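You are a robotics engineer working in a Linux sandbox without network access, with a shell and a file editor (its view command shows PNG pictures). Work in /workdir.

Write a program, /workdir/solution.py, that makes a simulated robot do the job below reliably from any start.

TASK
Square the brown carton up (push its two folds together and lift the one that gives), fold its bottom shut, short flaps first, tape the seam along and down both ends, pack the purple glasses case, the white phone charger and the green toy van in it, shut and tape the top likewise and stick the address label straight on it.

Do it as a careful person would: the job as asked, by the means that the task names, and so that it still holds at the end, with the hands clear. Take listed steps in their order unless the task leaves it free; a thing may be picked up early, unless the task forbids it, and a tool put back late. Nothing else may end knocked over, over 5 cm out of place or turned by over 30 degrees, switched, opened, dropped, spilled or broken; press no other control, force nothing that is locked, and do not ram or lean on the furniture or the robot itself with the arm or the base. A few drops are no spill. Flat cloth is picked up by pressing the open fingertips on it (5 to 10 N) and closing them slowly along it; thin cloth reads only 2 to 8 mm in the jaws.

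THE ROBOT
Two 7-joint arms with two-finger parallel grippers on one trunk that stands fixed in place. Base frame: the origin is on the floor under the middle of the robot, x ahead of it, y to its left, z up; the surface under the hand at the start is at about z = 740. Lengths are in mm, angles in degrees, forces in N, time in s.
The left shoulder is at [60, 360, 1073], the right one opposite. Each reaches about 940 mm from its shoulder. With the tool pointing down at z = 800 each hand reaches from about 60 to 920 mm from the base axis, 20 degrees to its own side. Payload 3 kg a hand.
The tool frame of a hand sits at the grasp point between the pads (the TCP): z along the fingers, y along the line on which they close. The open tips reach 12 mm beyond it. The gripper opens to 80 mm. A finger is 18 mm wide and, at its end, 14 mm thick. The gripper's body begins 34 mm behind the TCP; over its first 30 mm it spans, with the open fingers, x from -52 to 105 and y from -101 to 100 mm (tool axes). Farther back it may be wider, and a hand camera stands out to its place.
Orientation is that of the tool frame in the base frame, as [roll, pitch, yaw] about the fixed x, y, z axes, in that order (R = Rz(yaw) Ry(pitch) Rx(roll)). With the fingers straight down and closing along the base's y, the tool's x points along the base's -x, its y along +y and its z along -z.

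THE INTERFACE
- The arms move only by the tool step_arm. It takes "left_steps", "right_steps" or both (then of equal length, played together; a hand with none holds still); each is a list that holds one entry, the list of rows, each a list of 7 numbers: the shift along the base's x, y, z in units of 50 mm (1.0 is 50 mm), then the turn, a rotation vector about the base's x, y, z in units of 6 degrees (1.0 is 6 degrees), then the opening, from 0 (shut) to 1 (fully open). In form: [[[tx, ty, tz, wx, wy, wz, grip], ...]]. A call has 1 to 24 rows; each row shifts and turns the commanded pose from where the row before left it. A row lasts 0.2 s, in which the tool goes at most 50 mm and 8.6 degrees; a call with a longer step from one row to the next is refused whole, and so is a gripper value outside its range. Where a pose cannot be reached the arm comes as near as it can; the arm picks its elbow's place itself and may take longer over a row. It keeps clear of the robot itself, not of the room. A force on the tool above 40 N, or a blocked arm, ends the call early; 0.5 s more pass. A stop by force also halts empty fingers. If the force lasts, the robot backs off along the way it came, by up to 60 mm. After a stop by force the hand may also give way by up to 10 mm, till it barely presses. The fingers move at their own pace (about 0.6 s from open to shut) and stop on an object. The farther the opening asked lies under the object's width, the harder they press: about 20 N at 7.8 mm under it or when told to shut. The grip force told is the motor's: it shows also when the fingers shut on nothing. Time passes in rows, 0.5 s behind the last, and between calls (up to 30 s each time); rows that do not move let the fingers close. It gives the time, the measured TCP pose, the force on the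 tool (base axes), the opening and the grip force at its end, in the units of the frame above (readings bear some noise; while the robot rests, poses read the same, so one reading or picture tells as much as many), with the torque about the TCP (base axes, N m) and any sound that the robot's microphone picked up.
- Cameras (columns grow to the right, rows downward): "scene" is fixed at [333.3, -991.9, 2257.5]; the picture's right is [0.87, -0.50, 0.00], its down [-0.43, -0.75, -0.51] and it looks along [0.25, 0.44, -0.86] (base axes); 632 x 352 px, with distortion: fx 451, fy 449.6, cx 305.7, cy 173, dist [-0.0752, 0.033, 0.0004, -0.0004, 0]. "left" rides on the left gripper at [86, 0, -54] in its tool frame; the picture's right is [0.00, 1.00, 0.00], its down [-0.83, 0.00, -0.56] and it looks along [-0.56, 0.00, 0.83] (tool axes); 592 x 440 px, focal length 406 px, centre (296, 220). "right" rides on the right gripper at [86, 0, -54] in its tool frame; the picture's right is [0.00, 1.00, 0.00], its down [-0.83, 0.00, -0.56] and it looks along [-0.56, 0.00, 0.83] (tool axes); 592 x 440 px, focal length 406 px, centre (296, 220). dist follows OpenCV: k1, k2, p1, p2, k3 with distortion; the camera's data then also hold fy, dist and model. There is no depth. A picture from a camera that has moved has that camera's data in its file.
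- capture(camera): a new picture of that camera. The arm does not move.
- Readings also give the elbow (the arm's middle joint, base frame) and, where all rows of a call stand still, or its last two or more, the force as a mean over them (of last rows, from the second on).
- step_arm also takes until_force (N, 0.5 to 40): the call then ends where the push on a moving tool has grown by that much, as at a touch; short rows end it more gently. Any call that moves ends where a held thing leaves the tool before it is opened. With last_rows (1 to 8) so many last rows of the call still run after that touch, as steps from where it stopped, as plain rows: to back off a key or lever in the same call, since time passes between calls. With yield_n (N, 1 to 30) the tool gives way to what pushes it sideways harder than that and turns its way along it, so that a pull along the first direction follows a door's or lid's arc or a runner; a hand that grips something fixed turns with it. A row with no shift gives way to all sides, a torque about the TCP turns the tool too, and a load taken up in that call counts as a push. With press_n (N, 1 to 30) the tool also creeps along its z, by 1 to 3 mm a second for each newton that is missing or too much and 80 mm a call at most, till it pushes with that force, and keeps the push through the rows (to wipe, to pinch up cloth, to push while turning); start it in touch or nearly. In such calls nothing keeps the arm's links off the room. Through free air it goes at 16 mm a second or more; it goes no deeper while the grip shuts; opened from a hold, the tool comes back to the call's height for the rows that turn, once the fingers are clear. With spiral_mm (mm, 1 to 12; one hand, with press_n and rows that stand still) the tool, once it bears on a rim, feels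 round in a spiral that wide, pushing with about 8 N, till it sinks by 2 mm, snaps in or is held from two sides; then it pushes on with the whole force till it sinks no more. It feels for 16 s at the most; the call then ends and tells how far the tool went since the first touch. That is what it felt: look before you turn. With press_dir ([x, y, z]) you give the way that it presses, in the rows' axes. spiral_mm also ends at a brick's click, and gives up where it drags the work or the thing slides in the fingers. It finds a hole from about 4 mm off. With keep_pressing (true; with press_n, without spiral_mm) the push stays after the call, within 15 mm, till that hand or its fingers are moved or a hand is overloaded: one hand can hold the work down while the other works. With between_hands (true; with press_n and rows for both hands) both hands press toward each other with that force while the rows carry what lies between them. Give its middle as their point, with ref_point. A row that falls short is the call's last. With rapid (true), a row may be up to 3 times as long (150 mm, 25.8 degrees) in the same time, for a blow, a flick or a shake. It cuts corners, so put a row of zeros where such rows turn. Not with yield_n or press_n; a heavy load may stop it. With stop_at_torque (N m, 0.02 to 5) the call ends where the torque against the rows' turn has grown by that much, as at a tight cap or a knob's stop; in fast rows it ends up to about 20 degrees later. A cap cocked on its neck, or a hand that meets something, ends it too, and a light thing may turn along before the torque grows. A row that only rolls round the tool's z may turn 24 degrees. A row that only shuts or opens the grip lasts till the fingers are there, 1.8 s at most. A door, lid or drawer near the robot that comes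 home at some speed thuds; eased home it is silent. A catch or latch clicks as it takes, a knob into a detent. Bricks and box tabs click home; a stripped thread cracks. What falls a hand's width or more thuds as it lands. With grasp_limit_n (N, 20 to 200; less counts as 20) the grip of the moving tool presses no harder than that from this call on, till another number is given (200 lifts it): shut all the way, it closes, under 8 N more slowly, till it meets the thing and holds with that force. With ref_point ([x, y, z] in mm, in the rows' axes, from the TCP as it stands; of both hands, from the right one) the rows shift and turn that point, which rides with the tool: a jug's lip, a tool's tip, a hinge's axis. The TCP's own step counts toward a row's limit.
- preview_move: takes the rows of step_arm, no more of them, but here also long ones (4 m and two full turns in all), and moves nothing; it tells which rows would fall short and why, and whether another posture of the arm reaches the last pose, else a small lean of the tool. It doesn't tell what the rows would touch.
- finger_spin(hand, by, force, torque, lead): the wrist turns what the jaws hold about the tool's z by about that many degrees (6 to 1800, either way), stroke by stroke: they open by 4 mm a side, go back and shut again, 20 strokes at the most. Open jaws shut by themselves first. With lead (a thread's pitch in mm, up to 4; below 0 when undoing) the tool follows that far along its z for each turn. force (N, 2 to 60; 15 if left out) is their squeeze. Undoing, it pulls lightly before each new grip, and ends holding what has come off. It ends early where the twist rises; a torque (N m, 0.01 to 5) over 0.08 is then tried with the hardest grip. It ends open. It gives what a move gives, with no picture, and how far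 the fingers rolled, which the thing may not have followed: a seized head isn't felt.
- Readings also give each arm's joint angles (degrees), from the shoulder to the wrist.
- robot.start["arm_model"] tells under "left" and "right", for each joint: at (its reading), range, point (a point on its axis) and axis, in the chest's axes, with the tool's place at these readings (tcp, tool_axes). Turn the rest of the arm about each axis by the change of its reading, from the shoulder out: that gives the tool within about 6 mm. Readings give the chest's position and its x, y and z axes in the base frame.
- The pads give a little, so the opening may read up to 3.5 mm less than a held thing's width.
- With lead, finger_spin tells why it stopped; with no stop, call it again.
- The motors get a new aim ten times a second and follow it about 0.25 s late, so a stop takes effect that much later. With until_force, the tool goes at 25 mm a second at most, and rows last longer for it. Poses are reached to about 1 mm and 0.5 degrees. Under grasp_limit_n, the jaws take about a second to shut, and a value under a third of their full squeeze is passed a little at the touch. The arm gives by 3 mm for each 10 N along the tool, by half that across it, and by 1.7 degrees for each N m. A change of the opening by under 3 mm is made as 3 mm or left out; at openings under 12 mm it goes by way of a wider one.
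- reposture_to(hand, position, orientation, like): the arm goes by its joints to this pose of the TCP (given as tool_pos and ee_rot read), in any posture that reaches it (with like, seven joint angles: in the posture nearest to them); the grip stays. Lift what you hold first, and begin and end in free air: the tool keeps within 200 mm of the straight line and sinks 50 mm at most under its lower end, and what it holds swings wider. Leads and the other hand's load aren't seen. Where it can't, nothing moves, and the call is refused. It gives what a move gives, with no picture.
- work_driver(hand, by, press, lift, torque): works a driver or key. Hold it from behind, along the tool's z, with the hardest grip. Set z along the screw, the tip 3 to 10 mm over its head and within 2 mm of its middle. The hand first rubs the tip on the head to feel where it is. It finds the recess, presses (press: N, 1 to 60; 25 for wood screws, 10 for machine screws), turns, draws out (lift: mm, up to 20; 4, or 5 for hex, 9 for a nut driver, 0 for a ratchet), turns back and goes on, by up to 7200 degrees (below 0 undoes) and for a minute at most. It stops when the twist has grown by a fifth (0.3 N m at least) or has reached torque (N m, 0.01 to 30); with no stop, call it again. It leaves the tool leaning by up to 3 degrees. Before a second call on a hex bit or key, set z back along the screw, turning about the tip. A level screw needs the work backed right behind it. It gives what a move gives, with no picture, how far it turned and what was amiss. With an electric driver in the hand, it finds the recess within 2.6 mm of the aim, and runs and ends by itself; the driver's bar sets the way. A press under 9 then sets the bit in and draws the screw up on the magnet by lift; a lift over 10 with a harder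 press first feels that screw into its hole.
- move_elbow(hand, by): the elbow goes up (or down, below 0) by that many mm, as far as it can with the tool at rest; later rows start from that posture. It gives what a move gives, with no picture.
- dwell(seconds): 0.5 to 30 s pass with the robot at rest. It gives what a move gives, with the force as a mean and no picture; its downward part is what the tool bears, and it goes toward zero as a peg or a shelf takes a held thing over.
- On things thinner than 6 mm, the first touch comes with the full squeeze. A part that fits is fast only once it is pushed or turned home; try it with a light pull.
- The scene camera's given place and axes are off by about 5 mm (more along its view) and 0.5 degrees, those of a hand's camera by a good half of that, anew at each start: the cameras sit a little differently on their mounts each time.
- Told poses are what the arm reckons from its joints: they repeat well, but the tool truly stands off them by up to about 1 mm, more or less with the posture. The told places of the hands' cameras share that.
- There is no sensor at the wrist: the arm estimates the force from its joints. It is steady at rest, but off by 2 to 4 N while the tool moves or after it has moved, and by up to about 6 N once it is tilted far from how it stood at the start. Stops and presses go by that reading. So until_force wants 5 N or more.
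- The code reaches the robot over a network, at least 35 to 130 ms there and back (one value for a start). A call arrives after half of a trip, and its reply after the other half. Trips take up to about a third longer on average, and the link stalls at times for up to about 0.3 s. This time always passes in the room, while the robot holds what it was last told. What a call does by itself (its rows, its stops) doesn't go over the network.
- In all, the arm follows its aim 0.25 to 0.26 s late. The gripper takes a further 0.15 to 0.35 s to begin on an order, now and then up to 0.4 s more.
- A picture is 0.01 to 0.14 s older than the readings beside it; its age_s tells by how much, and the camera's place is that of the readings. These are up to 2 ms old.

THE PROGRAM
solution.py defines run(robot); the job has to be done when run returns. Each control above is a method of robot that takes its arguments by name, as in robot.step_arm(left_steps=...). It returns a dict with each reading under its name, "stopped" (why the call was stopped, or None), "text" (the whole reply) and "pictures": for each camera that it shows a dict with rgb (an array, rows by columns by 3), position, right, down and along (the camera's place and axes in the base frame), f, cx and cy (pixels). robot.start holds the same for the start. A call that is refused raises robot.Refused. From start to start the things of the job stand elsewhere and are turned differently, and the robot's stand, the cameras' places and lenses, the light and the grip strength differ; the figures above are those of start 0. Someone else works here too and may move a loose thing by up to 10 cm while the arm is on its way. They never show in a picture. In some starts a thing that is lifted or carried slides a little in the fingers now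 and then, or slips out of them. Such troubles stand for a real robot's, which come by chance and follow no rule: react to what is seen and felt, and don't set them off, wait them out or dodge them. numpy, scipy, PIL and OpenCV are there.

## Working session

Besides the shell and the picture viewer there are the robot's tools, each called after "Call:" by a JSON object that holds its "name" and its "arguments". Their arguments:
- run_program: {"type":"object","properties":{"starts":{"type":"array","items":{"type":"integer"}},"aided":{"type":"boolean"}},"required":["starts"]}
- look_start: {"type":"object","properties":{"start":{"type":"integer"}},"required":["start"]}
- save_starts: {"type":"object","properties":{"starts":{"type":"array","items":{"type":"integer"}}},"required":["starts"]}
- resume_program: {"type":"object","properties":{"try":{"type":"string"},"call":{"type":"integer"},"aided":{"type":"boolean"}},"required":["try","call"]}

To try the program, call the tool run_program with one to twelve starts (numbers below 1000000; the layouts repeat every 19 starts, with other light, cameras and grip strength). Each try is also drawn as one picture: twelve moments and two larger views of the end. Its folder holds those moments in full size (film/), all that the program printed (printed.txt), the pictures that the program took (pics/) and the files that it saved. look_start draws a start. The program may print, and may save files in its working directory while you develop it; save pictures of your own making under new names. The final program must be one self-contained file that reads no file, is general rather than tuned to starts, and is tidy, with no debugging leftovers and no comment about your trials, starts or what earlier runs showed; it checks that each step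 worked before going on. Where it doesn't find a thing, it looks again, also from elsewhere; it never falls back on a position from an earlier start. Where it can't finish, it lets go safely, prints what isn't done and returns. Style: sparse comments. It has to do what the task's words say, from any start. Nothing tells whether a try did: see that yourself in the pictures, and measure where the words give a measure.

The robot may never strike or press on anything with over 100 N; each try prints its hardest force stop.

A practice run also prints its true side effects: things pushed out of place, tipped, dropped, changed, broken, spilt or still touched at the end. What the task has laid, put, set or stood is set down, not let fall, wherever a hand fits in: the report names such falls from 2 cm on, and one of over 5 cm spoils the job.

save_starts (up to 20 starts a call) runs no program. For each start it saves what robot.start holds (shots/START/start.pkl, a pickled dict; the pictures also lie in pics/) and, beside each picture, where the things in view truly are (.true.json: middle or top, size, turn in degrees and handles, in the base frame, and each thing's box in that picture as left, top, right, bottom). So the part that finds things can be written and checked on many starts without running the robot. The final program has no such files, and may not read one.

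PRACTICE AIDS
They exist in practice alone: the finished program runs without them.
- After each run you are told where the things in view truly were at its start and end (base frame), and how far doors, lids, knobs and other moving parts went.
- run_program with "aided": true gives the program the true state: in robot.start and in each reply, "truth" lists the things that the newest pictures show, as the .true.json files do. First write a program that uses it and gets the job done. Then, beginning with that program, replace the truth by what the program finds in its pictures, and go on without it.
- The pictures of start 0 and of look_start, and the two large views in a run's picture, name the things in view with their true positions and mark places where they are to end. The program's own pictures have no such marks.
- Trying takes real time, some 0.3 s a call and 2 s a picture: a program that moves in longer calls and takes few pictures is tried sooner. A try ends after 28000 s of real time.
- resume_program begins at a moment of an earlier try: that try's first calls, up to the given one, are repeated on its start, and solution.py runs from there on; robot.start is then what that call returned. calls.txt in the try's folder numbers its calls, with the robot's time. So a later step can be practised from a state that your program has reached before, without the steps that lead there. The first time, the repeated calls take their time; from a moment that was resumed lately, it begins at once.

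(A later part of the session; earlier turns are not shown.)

```bash
cd /workdir; sed -n 451,900p src/p4_job.py
```

```text
            a.move(h, (p,), step=25)
            a.move(h, *lead[1:], *(pushing(h, *s) for s in arc), step=9)
            a.bear_down(h)
        a.both([[pushing(h, *s) for h in HANDS] for s in ((75, 40), (59, 56), (40, 66), (30, 110))], step=15)
        self.pose['carton'] = np.r_[pose[:3], 47, 47]
        self.watch(shape, rim + BOARD)
        if min(self.pose['carton'][3:]) < 30:
            raise Trouble('the long flaps stand open')

    def fold_bottom_long_flaps(self):
        self.fold_long_flaps(BOTTOM_UP, HIGH_RIM)

    def fold_top_short_flaps(self):
        """The left hand holds the carton by its long flap while the right bends the short flaps in and holds them down."""
        a = self.arms

        def holding(middle, G, angle, r=66, gap=None):
            return on_flap(at(middle, LOW_RIM + BOARD) + HALF_SHORT * G @ Y, G @ Y, angle, -G @ X, r, gap)

        for _ in range(3):
            middle, G = self.watch(OPEN_BOX, LOW_RIM + FLAP)
            left, right, *short = self.pose['carton'][3:]
            a.travel('left', *holding(middle, G, -left, 125, 44), over=1040)
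            if not a.move('left', holding(middle, G, -left), until_force=12):
                a.shut('left')
            if self.holds('left', 5):
                break
            a.back_off('left', 70, 44)
        else:
            raise Trouble('the fingers missed the long top flap')
        middle, G = at(self.site, LOW_RIM), rot(Z, self.seam)
        along, across, R = G @ X, G @ Y, down(-G @ Y)
        a.move('left', holding(middle, G, 60), step=8, turn=3)
        for out, angle in zip((along, -along), short):
            hinge = middle + HALF_LONG * out + 25 * across
            top = hinge - 70 * sin(angle) * out
            a.move('right', (top + 130 * Z, R, 50), (top + 66 * Z,), step=30)
            self.tuck('right', hinge, out, R, 128)
        p = middle - 62 * across + (BOARD / 2 + 13) * Z
        a.move('right', (p + 110 * Z, down(-across, 12), 80), (p + 50 * Z,), step=30)
        a.move('right', (p,), step=8)
        a.move('left', holding(middle, G, 48), step=8, turn=4)
        a.back_off('left', 50, 30)
        self.busy.add('right')
        self.pose['carton'] = np.r_[self.site[:2], self.seam, -48, right]

    def fold_top_long_flaps(self):
        self.fold_long_flaps(SHUT_BOX, LOW_RIM, -70)

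    # ------------------------------------------------------------ taping

    def find_gun(self):
        def hover(pose):
            p, R = on_gun(pose)
            return {'right': (p + R @ vec(25, 0, -170), R)}

        return self.close_in(GUN, hover, 1000)

    def grip_gun(self, pose, rear=0):
        p, R = on_gun(pose, rear)
        self.arms.move('right', (p - 60 * R[:, 2], R, 50))
        if not self.take('right', p, R, GUN_HANDLE, 50, 0):
            return False
        self.gun_home = pose if self.gun_home is None else self.gun_home
        self.loads['right'] = *on_gun(handy(self.gun_home), rear), GUN_HANDLE, 50, 130
        return True

    def slide_gun(self, pose, goal):
        """Slides the gun over the table, held as far back on its handle as the reach needs."""
        rear = next((r for r in range(0, 100, 5) if min(reach_left('right', *on_gun(q, r)) for q in (pose, goal)) > 8), 100)
        if self.grip_gun(pose, rear):
            self.arms.move('right', on_gun(goal, rear), step=10, turn=3)
            self.release('right', 50, 130)
            self.pose['tape gun'] = goal

    def take_gun(self):
        """Tips the gun up on its nose to lift it, as it could sag if held level; gives how it first lay in the hand."""
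        for _ in range(5):
            pose = self.find_gun()
            (p, R), nose = on_gun(pose), placed(GUN_NOSE, pose)
            if reach_left('right', p, R) < 5:
                self.slide_gun(pose, handy(pose))
            elif self.grip_gun(pose):
                looks = self.view('right').handle_width(), self.arms.gap('right')
                tips = [rot(level(pose[2] + 90), pitch) for pitch in range(5, 56, 5)]
                way = [(within_reach('right', nose + T @ (p - nose), T @ R, 15), T @ R) for T in tips]
                self.arms.move('right', *way, (way[-1][0] + 40 * Z,), step=20)
                return looks
        raise Trouble('the tape gun could not be picked up')

    def return_gun(self):
        self.put('right')
        for _ in range(2):
            pose = self.find_gun()
            if np.hypot(*(pose - self.gun_home)[:2]) < 15 and abs(wrap(pose[2] - self.gun_home[2])) < 10:
                break
            self.slide_gun(pose, self.gun_home)
        self.gun_home = None

    def bring_gun(self, strip):
        """Takes the gun to the far end, and takes it anew if it has slipped on the way; gives the fingers' gap."""
        a, way = self.arms, strip.approach()
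        for regrips_left in (2, 1, 0):
            width, snug = self.take_gun()
            a.move('right', *way, turn=7)
            if not regrips_left or abs(self.view('right').handle_width() - width) < .16 * width:
                return snug
            a.move('right', strip.gun(strip.FAR + 40, 20, 85), strip.gun(strip.FAR + 40, 20, 85, -140), way[0], turn=7)
            self.put('right')

    def tape(self, shape, rim):
        """Lays one strip up the far end, along the seam and down the near end, while the left hand holds the flaps down."""
        a, top = self.arms, rim + 1.5 * BOARD
        middle, G = self.watch(shape, top)
        middle, along, across = at(middle, top), G @ X, G @ Y
        span = middle - (80 - max(0, self.near_edge + 95 - middle[0])) * along
        a.go(left=a.path('left', span + 100 * Z, down(-along), 80), right=[(a.p('right') - 130 * Y,)])
        a.move('left', (span + 7 * Z,), step=10)
        a.bear_down('left')
        self.busy.add('left')
        strip = Strip(a, middle, G)
        snug = self.bring_gun(strip)
        strip.up_far_end()
        R = down(across, -45)
        p = middle + 62 * across - R @ vec(9, 0, 12)
        a.move('left', (a.p('left') + 30 * Z,), (a.p('left') + 130 * across + 70 * Z,),
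               (p + 30 * across + 60 * Z, R, 80), (p + 6 * Z,), step=25)
        a.move('left', (p - 4 * Z,), step=4)
        a.bear_down('left', 18)
        strip.along_and_down()
        torn = 'snap' in a.heard
        strip.cut(snug)
        self.return_gun()
        self.release('left', 80, 70)
        self.pose['carton'] = np.r_[self.pose['carton'][:3], 88, 88]
        self.check_tails(middle, G)
        self.watch(shape, top)
        if torn or min(self.pose['carton'][3:]) < 72:
            raise Trouble('the tape tore' if torn else 'the tape does not hold the flaps shut')

    def check_tails(self, middle, G):
        """Looks at both end walls for the tape, which is redder than the card beside it."""
        ends = {'left': -G @ X, 'right': G @ X}
        views = self.look_from({h: (middle + 150 * out + 60 * SIDE[h] * Y + 90 * Z, down(out)) for h, out in ends.items()},
                               middle[2] + 90)
        for view, out in zip(views, ends.values()):
            wall = middle + (LONG / 2 + BOARD) * out
            tape, card = (view.redness(wall + block((0,), ys, (-14, -20, -26, -32)) @ G.T) for ys in ((-8, 0, 8), (-62, -50, 50, 62)))
            if tape - card < .08:
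                raise Trouble('the tape does not run down both ends')

    def tape_bottom(self):
        self.tape(BOTTOM_UP, HIGH_RIM)

    def tape_top(self):
        self.tape(SHUT_BOX, LOW_RIM)

    # ------------------------------------------------------------ packing

    def turn_over(self):
        """Takes the carton between both hands by its long walls and rolls it onto its taped bottom."""
        a = self.arms
        middle, G = self.watch(BOTTOM_UP, HIGH_RIM + BOARD)
        shy_of_label = np.clip(self.site[0] + 175 - self.pose['label'][0], 0, 25)
        start, end = at(middle, TABLE + 112), at(self.site, TABLE + 76) - shy_of_label * X

        def hug(centre, G, roll, squeeze=7):
            lean = np.interp(roll, (0, 70, 110, 180), (12, 0, 0, -13))
            camera, corner, poses = G @ rot(Y, roll) @ -Z, -9 if lean > 0 else 9, []
            for s in (1, -1):
                out = s * G @ Y
                R = frame(camera * sin(lean) - out * cos(lean), camera)
                contact = centre + (HALF_SHORT + BOARD / 2 - squeeze) * out + corner * camera
                poses.append((contact - R @ vec(corner, 0, 12), R, 80))
            return poses

        a.both([[(p + 230 * Z, down(SIDE[h] * Y, -25)) for h, (p, _, _) in zip(HANDS, hug(start, G, 0, -70))],
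                hug(start + 70 * Z, G, 0, -45), hug(start + 40 * Z, G, 0, -12), hug(start, G, 0, -12)])
        free = a.force('left') - a.force('right')
        a.both([hug(start, G, 0)], step=5)
        high, self.carriers = at(middle, TABLE + 205), HANDS
        a.both([hug(high, G, 0)], step=15)
        if (a.force('left') - a.force('right') - free)[1] < 12:
            raise Trouble('the carton is not held between the hands')
        way = []
        for roll in range(10, 181, 10):
            k = roll / 180
            way.append(hug(high + at(end - start, 0) * k, rot(Z, self.pose['carton'][2] * (1 - k) + self.seam * k), roll))
        a.both(way, step=20, turn=6)
        G = rot(Z, self.seam)
        a.both([hug(end + 12 * Z, G, 180)], step=20)
        a.both([hug(end - 2 * Z, G, 180), hug(end - Z, G, 180, -10)], step=4)
        self.carriers = ()
        a.both([hug(end + 30 * Z, G, 180, -70), hug(end + 200 * Z, G, 180, -110)])
        a.both([[(at(end, 1120) + vec(-30, s * 260, 0), down(-s * Y)) for s in (1, -1)]])
        self.pose['carton'] = np.r_[end[:2], self.seam, 0, 0, 0, 0]

    def spread_top(self):
        """Bends both long top flaps outward to make room for the hand."""
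        a = self.arms
        for _ in range(3):
            middle, G = self.watch(OPEN_BOX, LOW_RIM + FLAP)
            angles = self.pose['carton'][3:5]
            if max(angles) < -35:
                return

            def pushing(angle, r, lift=0):
                poses = []
                for s, k in zip((1, -1), np.broadcast_to(angle, 2)):
                    out = s * G @ Y
                    R = down(out, -12)
                    contact = (at(middle, LOW_RIM + BOARD + lift) + HALF_SHORT * out + r * (Z * cos(k) + out * sin(k))
                               + BOARD / 2 * (Z * sin(k) - out * cos(k)))
                    poses.append((contact - R @ vec(9, 0, 12), R, 0))
                return poses

            first = np.minimum(-angles - 12, 20)
            a.both([pushing(first, 66, 80), pushing(first, 66)], step=25)
            a.both([pushing(k, 62) for k in (25, 45, 65, 82, 97, 75, 50, 35)] + [pushing(35, 62, 70)], step=12)
            self.pose['carton'][3:5] = -48
        raise Trouble('the top flaps do not stay open')

    def within(self, x, z):
        """The left hand in the open carton. It is nearly as long, so it has to tilt to reach far off the middle."""
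        pose, tilt = self.pose['carton'], np.interp(x, (-23, -18, 0), (14, 6, 0))
        return placed(vec(x - 2.5, -7, z), pose), rot(level(pose[2] + 90), tilt) @ down(level(pose[2] - 90), Item.LEAN)

    def along_carton(self, item):
        return at(self.pose[item.name][:2] - self.pose['carton'][:2], 0) @ level(self.pose['carton'][2])

    def set_in(self, item, x):
        """Sets an item down in the carton, this far from its middle."""
        a = self.arms
        for _ in range(3):
            others = self.others(item.name, open=self.pose['carton'])
            if self.pick(item, others, True, OVER_FLAPS):
                break
            self.park(item, others, self.site[1] + 200, OVER_FLAPS)
        else:
            raise Trouble(f'there is no room to take the {item.name}')
        self.lifted.add(item.name)
        a.move('left', (at(a.p('left'), OVER_FLAPS),))
        self.watch(OPEN_BOX, LOW_RIM + FLAP, ('right',), 280)
        a.travel('left', *self.within(0, OVER_FLAPS - TABLE))
        p, R = self.within(x, 0)
        tilt = angle_between(R, a.R('left'))
        height = BOARD + item.grip * cos(tilt) + item.width / 2 * sin(tilt)
        if a.move('left', self.within(0, height + 40), self.within(x, height + 18), (p + (height + 10) * Z,),
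                  step=10, turn=3, until_force=10):
            raise Trouble(f'the {item.name} does not go in')
        self.lower('left', p + height * Z)
        self.release('left', item.gap - (0 if x else 10), 22)

    def push_aside(self, item, end):
        """Lowers the shut fingers beside an item in the carton and opens them, which pushes it toward that end."""
        a, z, x = self.arms, 39, -18.5 * end - 1.5
        a.move('left', self.within(0, 75), (*self.within(x, 75), 0, 5), step=20, turn=4)
        a.move('left', self.within(x, z), step=10, until_force=10)
        a.move('left', (None, None, 54, 5), (*self.within(5 * end - 1, z), 54), (None, None, 80, 4),
               (*self.within(0, z + 12), 60), step=6)

    def look_in(self, item):
        """Whether the item is seen in the carton."""
        a = self.arms
        if a.p('left')[2] < LOW_RIM:
            a.move('left', (*self.within(0, 95), 80), step=30)
        p, R = self.within(0, OVER_FLAPS + 30 - TABLE)
        a.travel('left', p + 220 * Y, R, 80, OVER_FLAPS)
        self.watch(OPEN_BOX, LOW_RIM + FLAP, ('right',), 280)
        views = self.apart_from_its_like(item.shape, self.look_from({'left': self.within(0, OVER_FLAPS + 30 - TABLE)}))
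        carton = self.pose['carton']
        guesses = [np.r_[placed(vec(x, y, 0), carton)[:2], carton[2] + turn]
                   for x in range(-90, 91, 20) for y in (-35, 0, 35) for turn in range(0, 360, 45)]
        guesses.sort(key=lambda q: -item.shape.score(views, q))
        score, pose = max((item.shape.fit(views, q) for q in guesses[:4]), key=lambda fit: fit[0])
        if score > .45:
            self.pose[item.name] = pose
        return score > .45

    def pack(self, item, x):
        """Packs an item in the carton's middle or, set down at x on a short flap, at that end."""
        end = np.sign(x)
        if item.name in self.lifted and self.look_in(item):
            end = abs(end) * np.sign(self.along_carton(item))
        else:
            self.set_in(item, x)
        for _ in range(2):
            if end:
                self.push_aside(item, end)
            if not self.look_in(item):
                raise Trouble(f'the {item.name} is not seen in the carton')
            if not end or self.along_carton(item) * end > item.width / 2 + 40:
                return
        raise Trouble(f'the {item.name} is in the way in the carton')

    def pack_case(self):
        self.pack(ITEMS[0], -23)

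    def pack_charger(self):
        self.pack(ITEMS[1], -18 * np.sign(self.along_carton(ITEMS[0])))

    def pack_van(self):
        self.pack(ITEMS[2], 0)

    # ------------------------------------------------------------ labelling

    def label_pinch(self, pose, z):
        """The pose that holds the label's near third bent up, the rest lying at this pose and height."""
        d = level(pose[2])
        R = frame(d * cos(50) - Z * sin(50), np.cross(Z, d))
        return at(pose, z) - 19 * d - 35 * R[:, 2], R

    def peel_label(self):
        a = self.arms

        def hover(pose):
            d = level(pose[2])
            return {'left': (at(pose, TABLE + 215) - 110 * d, down(-d))}

        pose = self.close_in(LABEL, hover, TABLE + 215)
        d = level(pose[2])
        p, R = self.label_pinch(pose, TABLE + 75.5)
        astride = at(pose, TABLE + 74) - 41 * d - 12 * R[:, 2]
        a.move('left', (astride - 25 * d + 110 * Z, R, 28), (astride - 25 * d + 45 * Z,))
        if a.move('left', (astride - 25 * d,), (astride,), until_force=12):
            raise Trouble('something is in the way to the label')
        a.move('left', (p, R, 0, 6), (None, None, 0, 4))
        a.move('left', (p - 10 * d + 40 * Z,), step=6)
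        a.move('left', (p - 50 * d + 150 * Z,), step=12)
        if LABEL.score([self.view('left')], pose) > .5:
            raise Trouble('the label did not come off its feeder')
        self.busy.add('left')

    def stick_label(self):
        a = self.arms
        top = LOW_RIM + 1.5 * BOARD
        middle, G = self.watch(SHUT_BOX, top, ('right',), 200)
        along, across = G @ X, G @ Y
        centre = at(middle, top) - 13 * along - 43 * across
        p, R = self.label_pinch(np.r_[centre[:2], self.pose['carton'][2]], top + 1)
        press = down(along, -18)

        def pressing(x, y, z):
            return centre + G @ vec(x, y, z) - press @ vec(9, 0, 12), press

        if 'left' in self.busy:
            a.go(left=[(p + 12 * along + 110 * Z, R)], right=a.path('right', *pressing(90, -160, 170), 80))
            a.move('left', (p + 14 * along + 62 * Z,), step=15)
            a.move('left', (p + 10 * along + 25 * Z,), (p,), step=5)
            a.move('right', pressing(90, -68, 110), pressing(70, -68, 50), pressing(46, -68, 8), step=30)
            a.move('right', pressing(46, -68, -5), step=4)
            self.busy.discard('left')
            a.move('left', (None, None, 14, 4), (p - 8 * along - 8 * Z,), (p - 60 * along - 8 * Z,), step=4)
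            a.move('left', (p - 90 * along + 60 * Z,), (p + vec(-90, 260, 120),))
            a.move('right', pressing(46, -68, 25), step=15)
        else:
            a.go(left=[(at(middle, 1100) + 300 * Y,)], right=a.path('right', *pressing(42, 0, 100), 30))
        for x in (42, 4, -22, -44):
            a.move('right', (*pressing(x, 0, 25), 30), pressing(x, 0, 6), step=20)
            a.move('right', pressing(x, 0, -5), (None, None, None, 2), pressing(x, 0, 6), pressing(x, 0, 25), step=5)
        self.pose['label'] = np.r_[centre[:2], self.pose['carton'][2]]
        self.watch(STUCK_LABEL, top)
        if abs(wrap(self.pose['label'][2] - self.pose['carton'][2], 180)) > 6:
            raise Trouble('the label is askew')

    # ------------------------------------------------------------ the whole

    def steps(self):
        return (('find the things', self.survey), ('make room', self.clear_table), ('open the carton', self.erect),
                ('square it and fold its short bottom flaps', self.fold_bottom_short_flaps),
                ('fold its long bottom flaps', self.fold_bottom_long_flaps), ('tape the bottom', self.tape_bottom),
                ('turn the carton over', self.turn_over), ('spread its top flaps', self.spread_top),
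                ('pack the case', self.pack_case), ('pack the charger', self.pack_charger), ('pack the van', self.pack_van),
                ('fold the short top flaps', self.fold_top_short_flaps), ('fold the long top flaps', self.fold_top_long_flaps),
                ('tape the top', self.tape_top), ('peel the label off', self.peel_label),
                ('stick the label on', self.stick_label))

    def loaded(self, h):
        return h in self.loads and self.arms.gap(h) > 10

    def put_back(self, h):
        a = self.arms
        with suppress(Trouble):
            clear = at(a.p(h), max(a.p(h)[2], 1000) + 60)
            a.move(h, (clear,), (clear + SIDE[h] * max(0, 260 - SIDE[h] * (clear - self.site)[1]) * Y,), step=25)
            return self.put(h, over=TABLE + 230)
        with suppress(Trouble):
            if self.loaded(h):
                p, R, *_ = self.loads[h]
                a.reposture(h, p - 280 * R[:, 2], R)
                self.put(h)

    def let_go(self):
        """Sets down what the hands hold, but for the label, and lifts them clear. Nothing is let fall."""
        a = self.arms
        with suppress(Trouble):
            if self.carriers:
                a.go(**{h: [(a.p(h) - 150 * Z,)] for h in self.carriers}, until_force=7)
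        self.carriers = ()
        for h in HANDS[::-1]:
            if self.loaded(h):
                self.put_back(h)
            if self.loaded(h):
                continue
            with suppress(Trouble):
                if h in self.busy and h not in self.loads and a.gap(h) < 1.5:
                    a.back_off(h, 60)
                else:
                    self.release(h, min(80, a.gap(h) + 25), 60)
            with suppress(Trouble):
                a.move(h, (at(a.p(h), max(a.p(h)[2], 1100)),), step=30)
            with suppress(Trouble):
                if h not in self.busy and a.p(h)[2] > 1050:
                    a.reposture(h, vec(LOOKOUTS[0][h]) + SIDE[h] * 60 * Y, DOWN)

    def attempt(self, step):
        """Gives a step six tries; where all fail, tells what went wrong."""
        for _ in range(6):
            try:
                return step()
            except Trouble as why:
                trouble = why
                self.let_go()
            if self.loads:
                break
        return trouble


def run(robot):
    job = Job(robot)
    steps = job.steps()
    for i, (_, step) in enumerate(steps):
        trouble = job.attempt(step)
        if trouble:
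            print(f'Stopped: {trouble}. Not done:', ', '.join(name for name, _ in steps[i:]))
            return
    print('The carton is packed, taped and labelled.')
```

```bash
cd /workdir; cat dev/slips.py; python3 dev/slips.py 052; for s in 152 163 154 155 158; do echo "#### $s"; grep -E "DROP|FAILED|see tape gun|left the tool|^== [a-z_]*$" runs/052_start$s/log.txt | cut -c1-200 | awk '!/^== /{print} /^== tape/{print}' | head -32; done
```

```text
"""slips.py RUNGLOB : carries (hand, seconds, X if it left the tool)"""
import sys,glob,re
for d in sorted(glob.glob(f'/workdir/runs/{sys.argv[1]}*')):
    L=open(d+'/log.txt').read().split('\n'); t0={}; out=[]; g=[]
    for l in L:
        m=re.match(r'(\d+) t(\d+) (\w+):\d+ ([LR]) (\S+) F\S+ g([\d.]+)/(\d+)',l)
        if l.startswith('   gun'): g.append(l.split()[1])
        if not m: continue
        t,f,h=int(m[2]),m[3],m[4]
        if f=='take' and int(m[7])>10 and h not in t0: t0[h]=t
        if 'left the tool' in l: out.append(f'{h}{t-t0.pop(h,t)}X({f},z{m[5].split(",")[2]})')
        elif f=='release' and h in t0: out.append(f'{h}{t-t0.pop(h)}')
    print(d[14:17],d[-3:],' '.join(out),'| gun',' '.join(g))
052 152 L9 L10 R9X(bring_gun,z998) | gun 0.257
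052 153 L3 L9 L10 R6 R69 R5 L21 L20 | gun 0.251 0.240
052 154 L10 L10 R25X(put_back,z1186) R6 R26 | gun 0.278 0.267 0.275 0.261
052 155 L9 L10 R14 | gun 0.241
052 156 L17 L8 R5 R67 R6 L40 L22 L31 L10 L21 L11 L23 L19 R5 R71 R6 | gun 0.258 0.251 0.254 0.246
052 157 L10 L17 L15 R3X(take_gun,z844) R68 L26 | gun 0.246 0.245 0.236
052 158 L10 R20 R3 R2 R2 R2 R2 R3 R3 R2 R2 R2 R2 R2 R2 R2 R2 R3 R2 R2 R2 R2 | gun 0.250 0.242
052 159 L26 L15 L9 R67 L22 L27 L5X(put,z829) L9 | gun 0.263 0.255
052 160 L8 L10 L16 L16 L8 R66 L21 L22 L18 R67 | gun 0.289 0.281 0.292 0.283
052 161 L17 L9 R67 L25 L20 | gun 0.254 0.245
052 162 L1X(take,z824) L9 L14 R4X(take_gun,z824) R25 R6 R5X(take_gun,z874) R65 L25 L22 L20 R33 R6 R70 | gun 0.252 0.249 0.248 0.248 0.239 0.249 0.239 0.244 0.233
052 163 L27 L25 L9 L17 L23 R17X(put,z991) | gun 0.262 0.000
#### 152
   see tape gun 0.94 [ 802.  -608.5   -7.6] true |  0.1s
DROPS gun
== tape_bottom
   see tape gun 0.94 [ 802.4 -611.6   -7.8] true ([768.0, -618.0, 769.0], -8.0, 0) 0.0s
111 t240 bring_gun:555 R 727,-475,998 F-1,-1,0 g0.0/23 q-44,63,28,62,55,108,31 |bbf85 fbf85 @651,-132,927 bf1 stopped in row 12 (right hand): the held thing left the tool; the commanded pose is now th
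FAILED stopped in row 12 (right hand): the held thing left the tool; the commanded pose is now the measured one
   see tape gun 0.00 [ 706.2 -608.   -29.1] true | @650,-132,927 bf1 0.0s
   see tape gun 0.30 [ 660.7 -293.8 -143.1] true | @650,-132,927 bf1 0.1s
   see tape gun 0.00 [1551.1 -901.1  -31.7] true | @650,-133,927 bf1 0.0s
FAILED the tape gun is not to be seen
   see tape gun 0.00 [ 703.4 -614.9  -29.6] true ([717.0, -325.0, 789.0], -31.0, 90) 0.0s
   see tape gun 0.36 [ 604.7 -280.1  153.8] true ([717.0, -325.0, 789.0], -31.0, 90) 0.1s
   see tape gun 0.00 [1201.1 -971.6  -44.6] true ([717.0, -325.0, 789.0], -31.0, 90) 0.0s
FAILED the tape gun is not to be seen
   see tape gun 0.00 [ 707.5 -609.1  -29.8] true ([717.0, -325.0, 789.0], -31.0, 90) 0.0s
   see tape gun 0.35 [ 605.1 -280.   154.9] true ([717.0, -325.0, 789.0], -31.0, 90) 0.1s
   see tape gun 0.00 [1201.1 -971.6  -44.6] true ([717.0, -325.0, 789.0], -31.0, 90) 0.0s
FAILED the tape gun is not to be seen
   see tape gun 0.00 [ 607.4 -525.7   -8.4] true ([717.0, -325.0, 789.0], -31.0, 90) 0.0s
   see tape gun 0.27 [ 656.1 -293.6 -142.6] true ([717.0, -325.0, 789.0], -31.0, 90) 0.2s
   see tape gun 0.00 [1551.1 -901.1  -31.7] true ([717.0, -325.0, 789.0], -31.0, 90) 0.0s
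FAILED the tape gun is not to be seen
   see tape gun 0.00 [ 584.4 -529.6    0.6] true ([717.0, -325.0, 789.0], -31.0, 90) 0.0s
   see tape gun 0.35 [ 604.9 -279.7  153.8] true ([717.0, -325.0, 789.0], -31.0, 90) 0.1s
   see tape gun 0.00 [1201.1 -971.6  -44.6] true ([717.0, -325.0, 789.0], -31.0, 90) 0.0s
FAILED the tape gun is not to be seen
#### 163
   see tape gun 0.94 [ 848.7 -482.    10.5] true |  0.1s
DROPS items
DROPPED left
FAILED the held thing left the tool (own drop)
DROPPED left
FAILED the held thing left the tool (own drop)
DROPPED left
FAILED the held thing left the tool (own drop)
DROPPED left
FAILED the held thing left the tool (own drop)
== tape_bottom
   see tape gun 0.91 [ 846.6 -484.    10. ] true ([814.0, -499.0, 769.0], 10.0, 0) 0.0s
204 t392 put:207 R 734,-474,991 F2,-1,1 g0.0/22 q-40,67,25,52,53,112,30 |bbf85 fbf85 @650,-134,927 bf0 stopped in row 2 (right hand): the held thing left the tool; the commanded pose is now the measur
FAILED stopped in row 2 (right hand): the held thing left the tool; the commanded pose is now the measured one
   see tape gun 0.24 [ 798.7 -476.1  -13.7] true ([860.0, -479.0, 786.0], 0.0, 90) 0.0s
   see tape gun 0.09 [ 834.4 -468.5  -10.6] true | @650,-134,927 bf0 0.0s
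   see tape gun 0.43 [ 723.  -492.7  170.7] true ([860.0, -479.0, 786.0], 0.0, 90) 0.1s
FAILED the tape gun is not to be seen
   see tape gun 0.23 [ 797.8 -476.2  -13.9] true ([860.0, -479.0, 786.0], 0.0, 90) 0.0s
   see tape gun 0.08 [ 838.5 -467.8  -10.6] true | @649,-133,927 bf0 0.0s
   see tape gun 0.43 [ 723.2 -491.5  170.2] true ([860.0, -479.0, 786.0], 0.0, 90) 0.2s
FAILED the tape gun is not to be seen
   see tape gun 0.24 [ 796.1 -477.3  -14.9] true ([860.0, -479.0, 786.0], 0.0, 90) 0.0s
   see tape gun 0.11 [ 837.6 -468.2  -10.4] true | @649,-132,927 bf0 0.0s
   see tape gun 0.43 [ 723.2 -492.1 -189.2] true ([860.0, -479.0, 786.0], 0.0, 90) 0.1s
FAILED the tape gun is not to be seen
   see tape gun 0.23 [ 797.5 -477.4  -14.8] true ([860.0, -479.0, 786.0], 0.0, 90) 0.0s
   see tape gun 0.21 [ 892.6 -441.5    3.6] true | @648,-133,927 bf0 0.0s
   see tape gun 0.44 [ 721.9 -492.9  170.9] true ([860.0, -479.0, 786.0], 0.0, 90) 0.1s
FAILED the tape gun is not to be seen
   see tape gun 0.23 [ 799.4 -475.3  -13.1] true ([860.0, -479.0, 786.0], 0.0, 90) 0.0s
   see tape gun 0.40 [ 721.3 -474.9  161.7] true | @648,-132,927 bf0 0.1s
#### 154
   see tape gun 0.96 [ 838.8 -558.4    7. ] true |  0.1s
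DROPS gun
== tape_bottom
   see tape gun 0.87 [ 836.3 -558.7    6.4] true ([802.0, -570.0, 769.0], 7.0, 0) 0.0s
DROPPED right
FAILED the held thing left the tool (own drop)
116 t241 put_back:835 R 789,-144,1186 F-1,-2,-2 g21.9/37 q-24,44,38,74,73,77,66 | @647,-134,927 bf1 heard: rip stopped in row 4 (right hand): the held thing left the tool; the commanded pose is now th
   see tape gun 0.92 [ 889.7 -554.5    6.1] true ([856.0, -566.0, 769.0], 6.0, 0) 0.0s
   see tape gun 0.88 [ 889.9 -554.3    6.1] true ([856.0, -566.0, 769.0], 6.0, 0) 0.0s
   see tape gun 0.90 [ 863.2 -547.2    5.9] true ([829.0, -559.0, 769.0], 6.0, 0) 0.0s
DROPPED right
FAILED the held thing left the tool (own drop)
   see tape gun 0.00 [ 771.1 -596.3  -15. ] true | @651,-139,927 bf1 0.0s
   see tape gun 0.00 [1154.2 -754.7  -14.4] true | @651,-139,927 bf1 0.0s
   see tape gun 0.00 [1609.2 -761.2  -52.9] true | @651,-139,927 bf1 0.0s
FAILED the tape gun is not to be seen
   see tape gun 0.00 [ 771.5 -601.7  -18.9] true | @651,-138,927 bf1 0.0s
   see tape gun 0.00 [1154.2 -754.7  -14.4] true | @651,-138,927 bf1 0.0s
   see tape gun 0.00 [1440.5 -748.5  -47.7] true | @651,-138,927 bf1 0.0s
FAILED the tape gun is not to be seen
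   see tape gun 0.00 [ 766.1 -565.7  -16.8] true | @651,-138,927 bf0 0.0s
   see tape gun 0.00 [1164.8 -713.9  -20. ] true | @651,-138,927 bf0 0.0s
   see tape gun 0.00 [1477.2 -727.8  -17.7] true | @651,-138,927 bf0 0.0s
FAILED the tape gun is not to be seen
   see tape gun 0.00 [ 645.7 -528.2   12.4] true | @651,-138,927 bf0 0.0s
   see tape gun 0.00 [1154.2 -754.7  -14.4] true | @651,-138,927 bf0 0.0s
   see tape gun 0.00 [1477.2 -727.8  -17.7] true | @651,-138,927 bf0 0.0s
FAILED the tape gun is not to be seen
#### 155
   see tape gun 0.91 [ 779.  -577.3   10.4] true |  0.1s
DROPS gun
== tape_bottom
   see tape gun 0.92 [ 779.  -581.     9.8] true ([749.0, -596.0, 769.0], 10.0, 0) 0.0s
DROPPED right
FAILED the held thing left the tool (own drop)
   see tape gun 0.00 [ 687.1 -638.7   -7.5] true | @650,-132,927 bf1 0.0s
   see tape gun 0.00 [1263.4 -835.  -171.6] true | @650,-132,927 bf1 0.0s
   see tape gun 0.00 [1488.1 -838.4  -40.5] true | @650,-132,927 bf1 0.0s
FAILED the tape gun is not to be seen
   see tape gun 0.00 [ 685.5 -624.8  -13.6] true | @648,-132,927 bf1 0.0s
   see tape gun 0.00 [1239.3 -873.3 -142.8] true | @648,-131,927 bf1 0.0s
   see tape gun 0.00 [1311.4 -822.7    3.9] true | @648,-131,927 bf1 0.0s
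FAILED the tape gun is not to be seen
   see tape gun 0.00 [ 559.7 -580.9   13.8] true | @648,-131,927 bf1 0.0s
   see tape gun 0.00 [1144.7 -787.   -44.5] true | @648,-131,927 bf1 0.0s
   see tape gun 0.00 [1326.8 -815.8  -92. ] true | @648,-131,927 bf1 0.0s
FAILED the tape gun is not to be seen
   see tape gun 0.00 [ 693.8 -698.8   -8.8] true | @648,-131,927 bf1 0.0s
   see tape gun 0.00 [1329.5 -854.2 -173.5] true | @648,-131,927 bf1 0.0s
   see tape gun 0.00 [1488.1 -838.4  -40.5] true | @648,-131,927 bf1 0.0s
FAILED the tape gun is not to be seen
   see tape gun 0.00 [ 688.2 -644.2  -13.7] true | @648,-131,927 bf1 0.0s
   see tape gun 0.00 [1353.  -852.8 -111.9] true | @648,-130,927 bf1 0.0s
   see tape gun 0.00 [1311.4 -822.7    3.9] true | @648,-130,927 bf1 0.0s
FAILED the tape gun is not to be seen
#### 158
   see tape gun 0.95 [ 777.9 -677.7   10. ] true |  0.1s
DROPS gun
== tape_bottom
   see tape gun 0.93 [ 778.6 -681.4    9.6] true ([749.0, -696.0, 769.0], 10.0, 0) 0.0s
DROPPED right
FAILED the held thing left the tool (own drop)
   see tape gun 0.00 [ 687.8 -734.1  -13.4] true ([919.0, -428.0, 767.0], 102.0, 176) 0.0s
   see tape gun 0.00 [ 1278.4 -1224.6   -80.1] true ([919.0, -428.0, 767.0], 102.0, 176) 0.0s
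   see tape gun 0.00 [ 1334.6 -1045.    -66.6] true ([919.0, -428.0, 767.0], 102.0, 176) 0.0s
FAILED the tape gun is not to be seen
   see tape gun 0.00 [ 691.5 -727.4  -13.2] true ([919.0, -428.0, 767.0], 102.0, 176) 0.0s
   see tape gun 0.55 [ 936.4 -659.4  -91.3] true ([919.0, -428.0, 767.0], 102.0, 176) 0.0s
   see tape gun 0.53 [ 962.4 -662.4  -82.5] true ([919.0, -428.0, 767.0], 102.0, 176) 0.0s
   see tape gun 0.66 [ 964.3 -653.3  -80.9] true ([919.0, -428.0, 767.0], 102.0, 176) 0.0s
   see tape gun 0.70 [ 969.2 -652.4  -79. ] true ([919.0, -428.0, 767.0], 102.0, 176) 0.0s
   see tape gun 0.71 [ 971.2 -651.7  -78.2] true ([919.0, -428.0, 767.0], 102.0, 176) 0.0s
   see tape gun 0.71 [ 971.9 -650.   -77.8] true ([919.0, -428.0, 767.0], 102.0, 176) 0.0s
   see tape gun 0.72 [ 972.1 -650.5  -77.9] true ([919.0, -428.0, 767.0], 102.0, 176) 0.0s
FAILED the tape gun could not be picked up
   see tape gun 0.72 [ 972.  -650.7  -77.9] true ([919.0, -428.0, 767.0], 102.0, 176) 0.0s
   see tape gun 0.72 [ 972.1 -650.1  -77.8] true ([919.0, -428.0, 767.0], 102.0, 176) 0.0s
   see tape gun 0.71 [ 972.4 -649.4  -77.6] true ([919.0, -428.0, 767.0], 102.0, 176) 0.0s
   see tape gun 0.72 [ 972.1 -650.1  -77.7] true ([919.0, -428.0, 767.0], 102.0, 176) 0.0s
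   see tape gun 0.72 [ 972.3 -649.4  -77.7] true ([919.0, -428.0, 767.0], 102.0, 176) 0.0s
FAILED the tape gun could not be picked up
   see tape gun 0.71 [ 972.8 -649.9  -77.6] true ([919.0, -428.0, 767.0], 102.0, 176) 0.0s
   see tape gun 0.72 [ 971.7 -650.1  -77.9] true ([919.0, -428.0, 767.0], 102.0, 176) 0.0s
   see tape gun 0.72 [ 972.2 -649.9  -77.7] true ([919.0, -428.0, 767.0], 102.0, 176) 0.0s
   see tape gun 0.71 [ 973.2 -650.3  -77.5] true ([919.0, -428.0, 767.0], 102.0, 176) 0.0s
   see tape gun 0.71 [ 972.4 -650.7  -77.7] true ([919.0, -428.0, 767.0], 102.0, 176) 0.0s
FAILED the tape gun could not be picked up
   see tape gun 0.73 [ 972.2 -649.1  -77.5] true ([919.0, -428.0, 767.0], 102.0, 176) 0.0s
```

```bash
cd /workdir; for s in 152 163 158; do ls runs/052_start$s | grep -E "^v.*s.png" | head -3; done; cat dev/mm.py; ls runs/052_start152 | head -30
```

```text
v112s.png
v135s.png
v158s.png
v015s.png
v040s.png
v073s.png
v104s.png
v127s.png
v179s.png
import sys,glob,os
from PIL import Image,ImageDraw
# usage: mm.py cols scale glob...
os.path.exists("/workdir/pics/m.png") and os.remove("/workdir/pics/m.png")
cols=int(sys.argv[1]); sc=float(sys.argv[2]); fs=[]
for n in sys.argv[3:]: fs+=sorted(glob.glob(f'/workdir/runs/{n}.png'))
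ims=[Image.open(f).convert('RGB') for f in fs]
w=int(max(i.width for i in ims)*sc); h=int(max(i.height for i in ims)*sc)
M=Image.new('RGB',(w*cols,h*((len(ims)+cols-1)//cols)))
for j,(f,im) in enumerate(zip(fs,ims)):
    im=im.resize((int(im.width*sc),int(im.height*sc)),Image.LANCZOS); ImageDraw.Draw(im).text((3,3),f[14:-4].replace('start',''),fill=(255,255,0))
    M.paste(im,(w*(j%cols),h*(j//cols)))
M.save('/workdir/pics/m.png'); print(len(ims),M.size)
calls.txt
film
film.png
log.txt
pics
printed.txt
solution.py
st_clear_table.pkl
st_erect.pkl
st_fold_bottom_long_flaps.pkl
st_fold_bottom_short_flaps.pkl
st_survey.pkl
v002l.json
v002l.png
v003r.json
v003r.png
v005l.json
v005l.png
v015l.json
v015l.png
v026r.json
v026r.png
v032l.json
v032l.png
v033r.json
v033r.png
v039l.json
v039l.png
v040r.json
v040r.png
```

```bash
cd /workdir; python3 dev/mm.py 3 0.9 '052_start152/v135s' '052_start152/v12[0-9]r' '052_start163/v22[0-9]s' '052_start163/v21[0-9]r' '052_start158/v127s' '052_start158/v14[0-9]r'; cat runs/052_start152/printed.txt | tail -20
```

```text
9 (1704, 1188)
FAILED tape_bottom stopped in row 12 (right hand): the held thing left the tool; the commanded pose is now the measured one
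FAILED tape_bottom the tape gun is not to be seen
FAILED tape_bottom the tape gun is not to be seen
FAILED tape_bottom the tape gun is not to be seen
FAILED tape_bottom the tape gun is not to be seen
FAILED tape_bottom the tape gun is not to be seen
```

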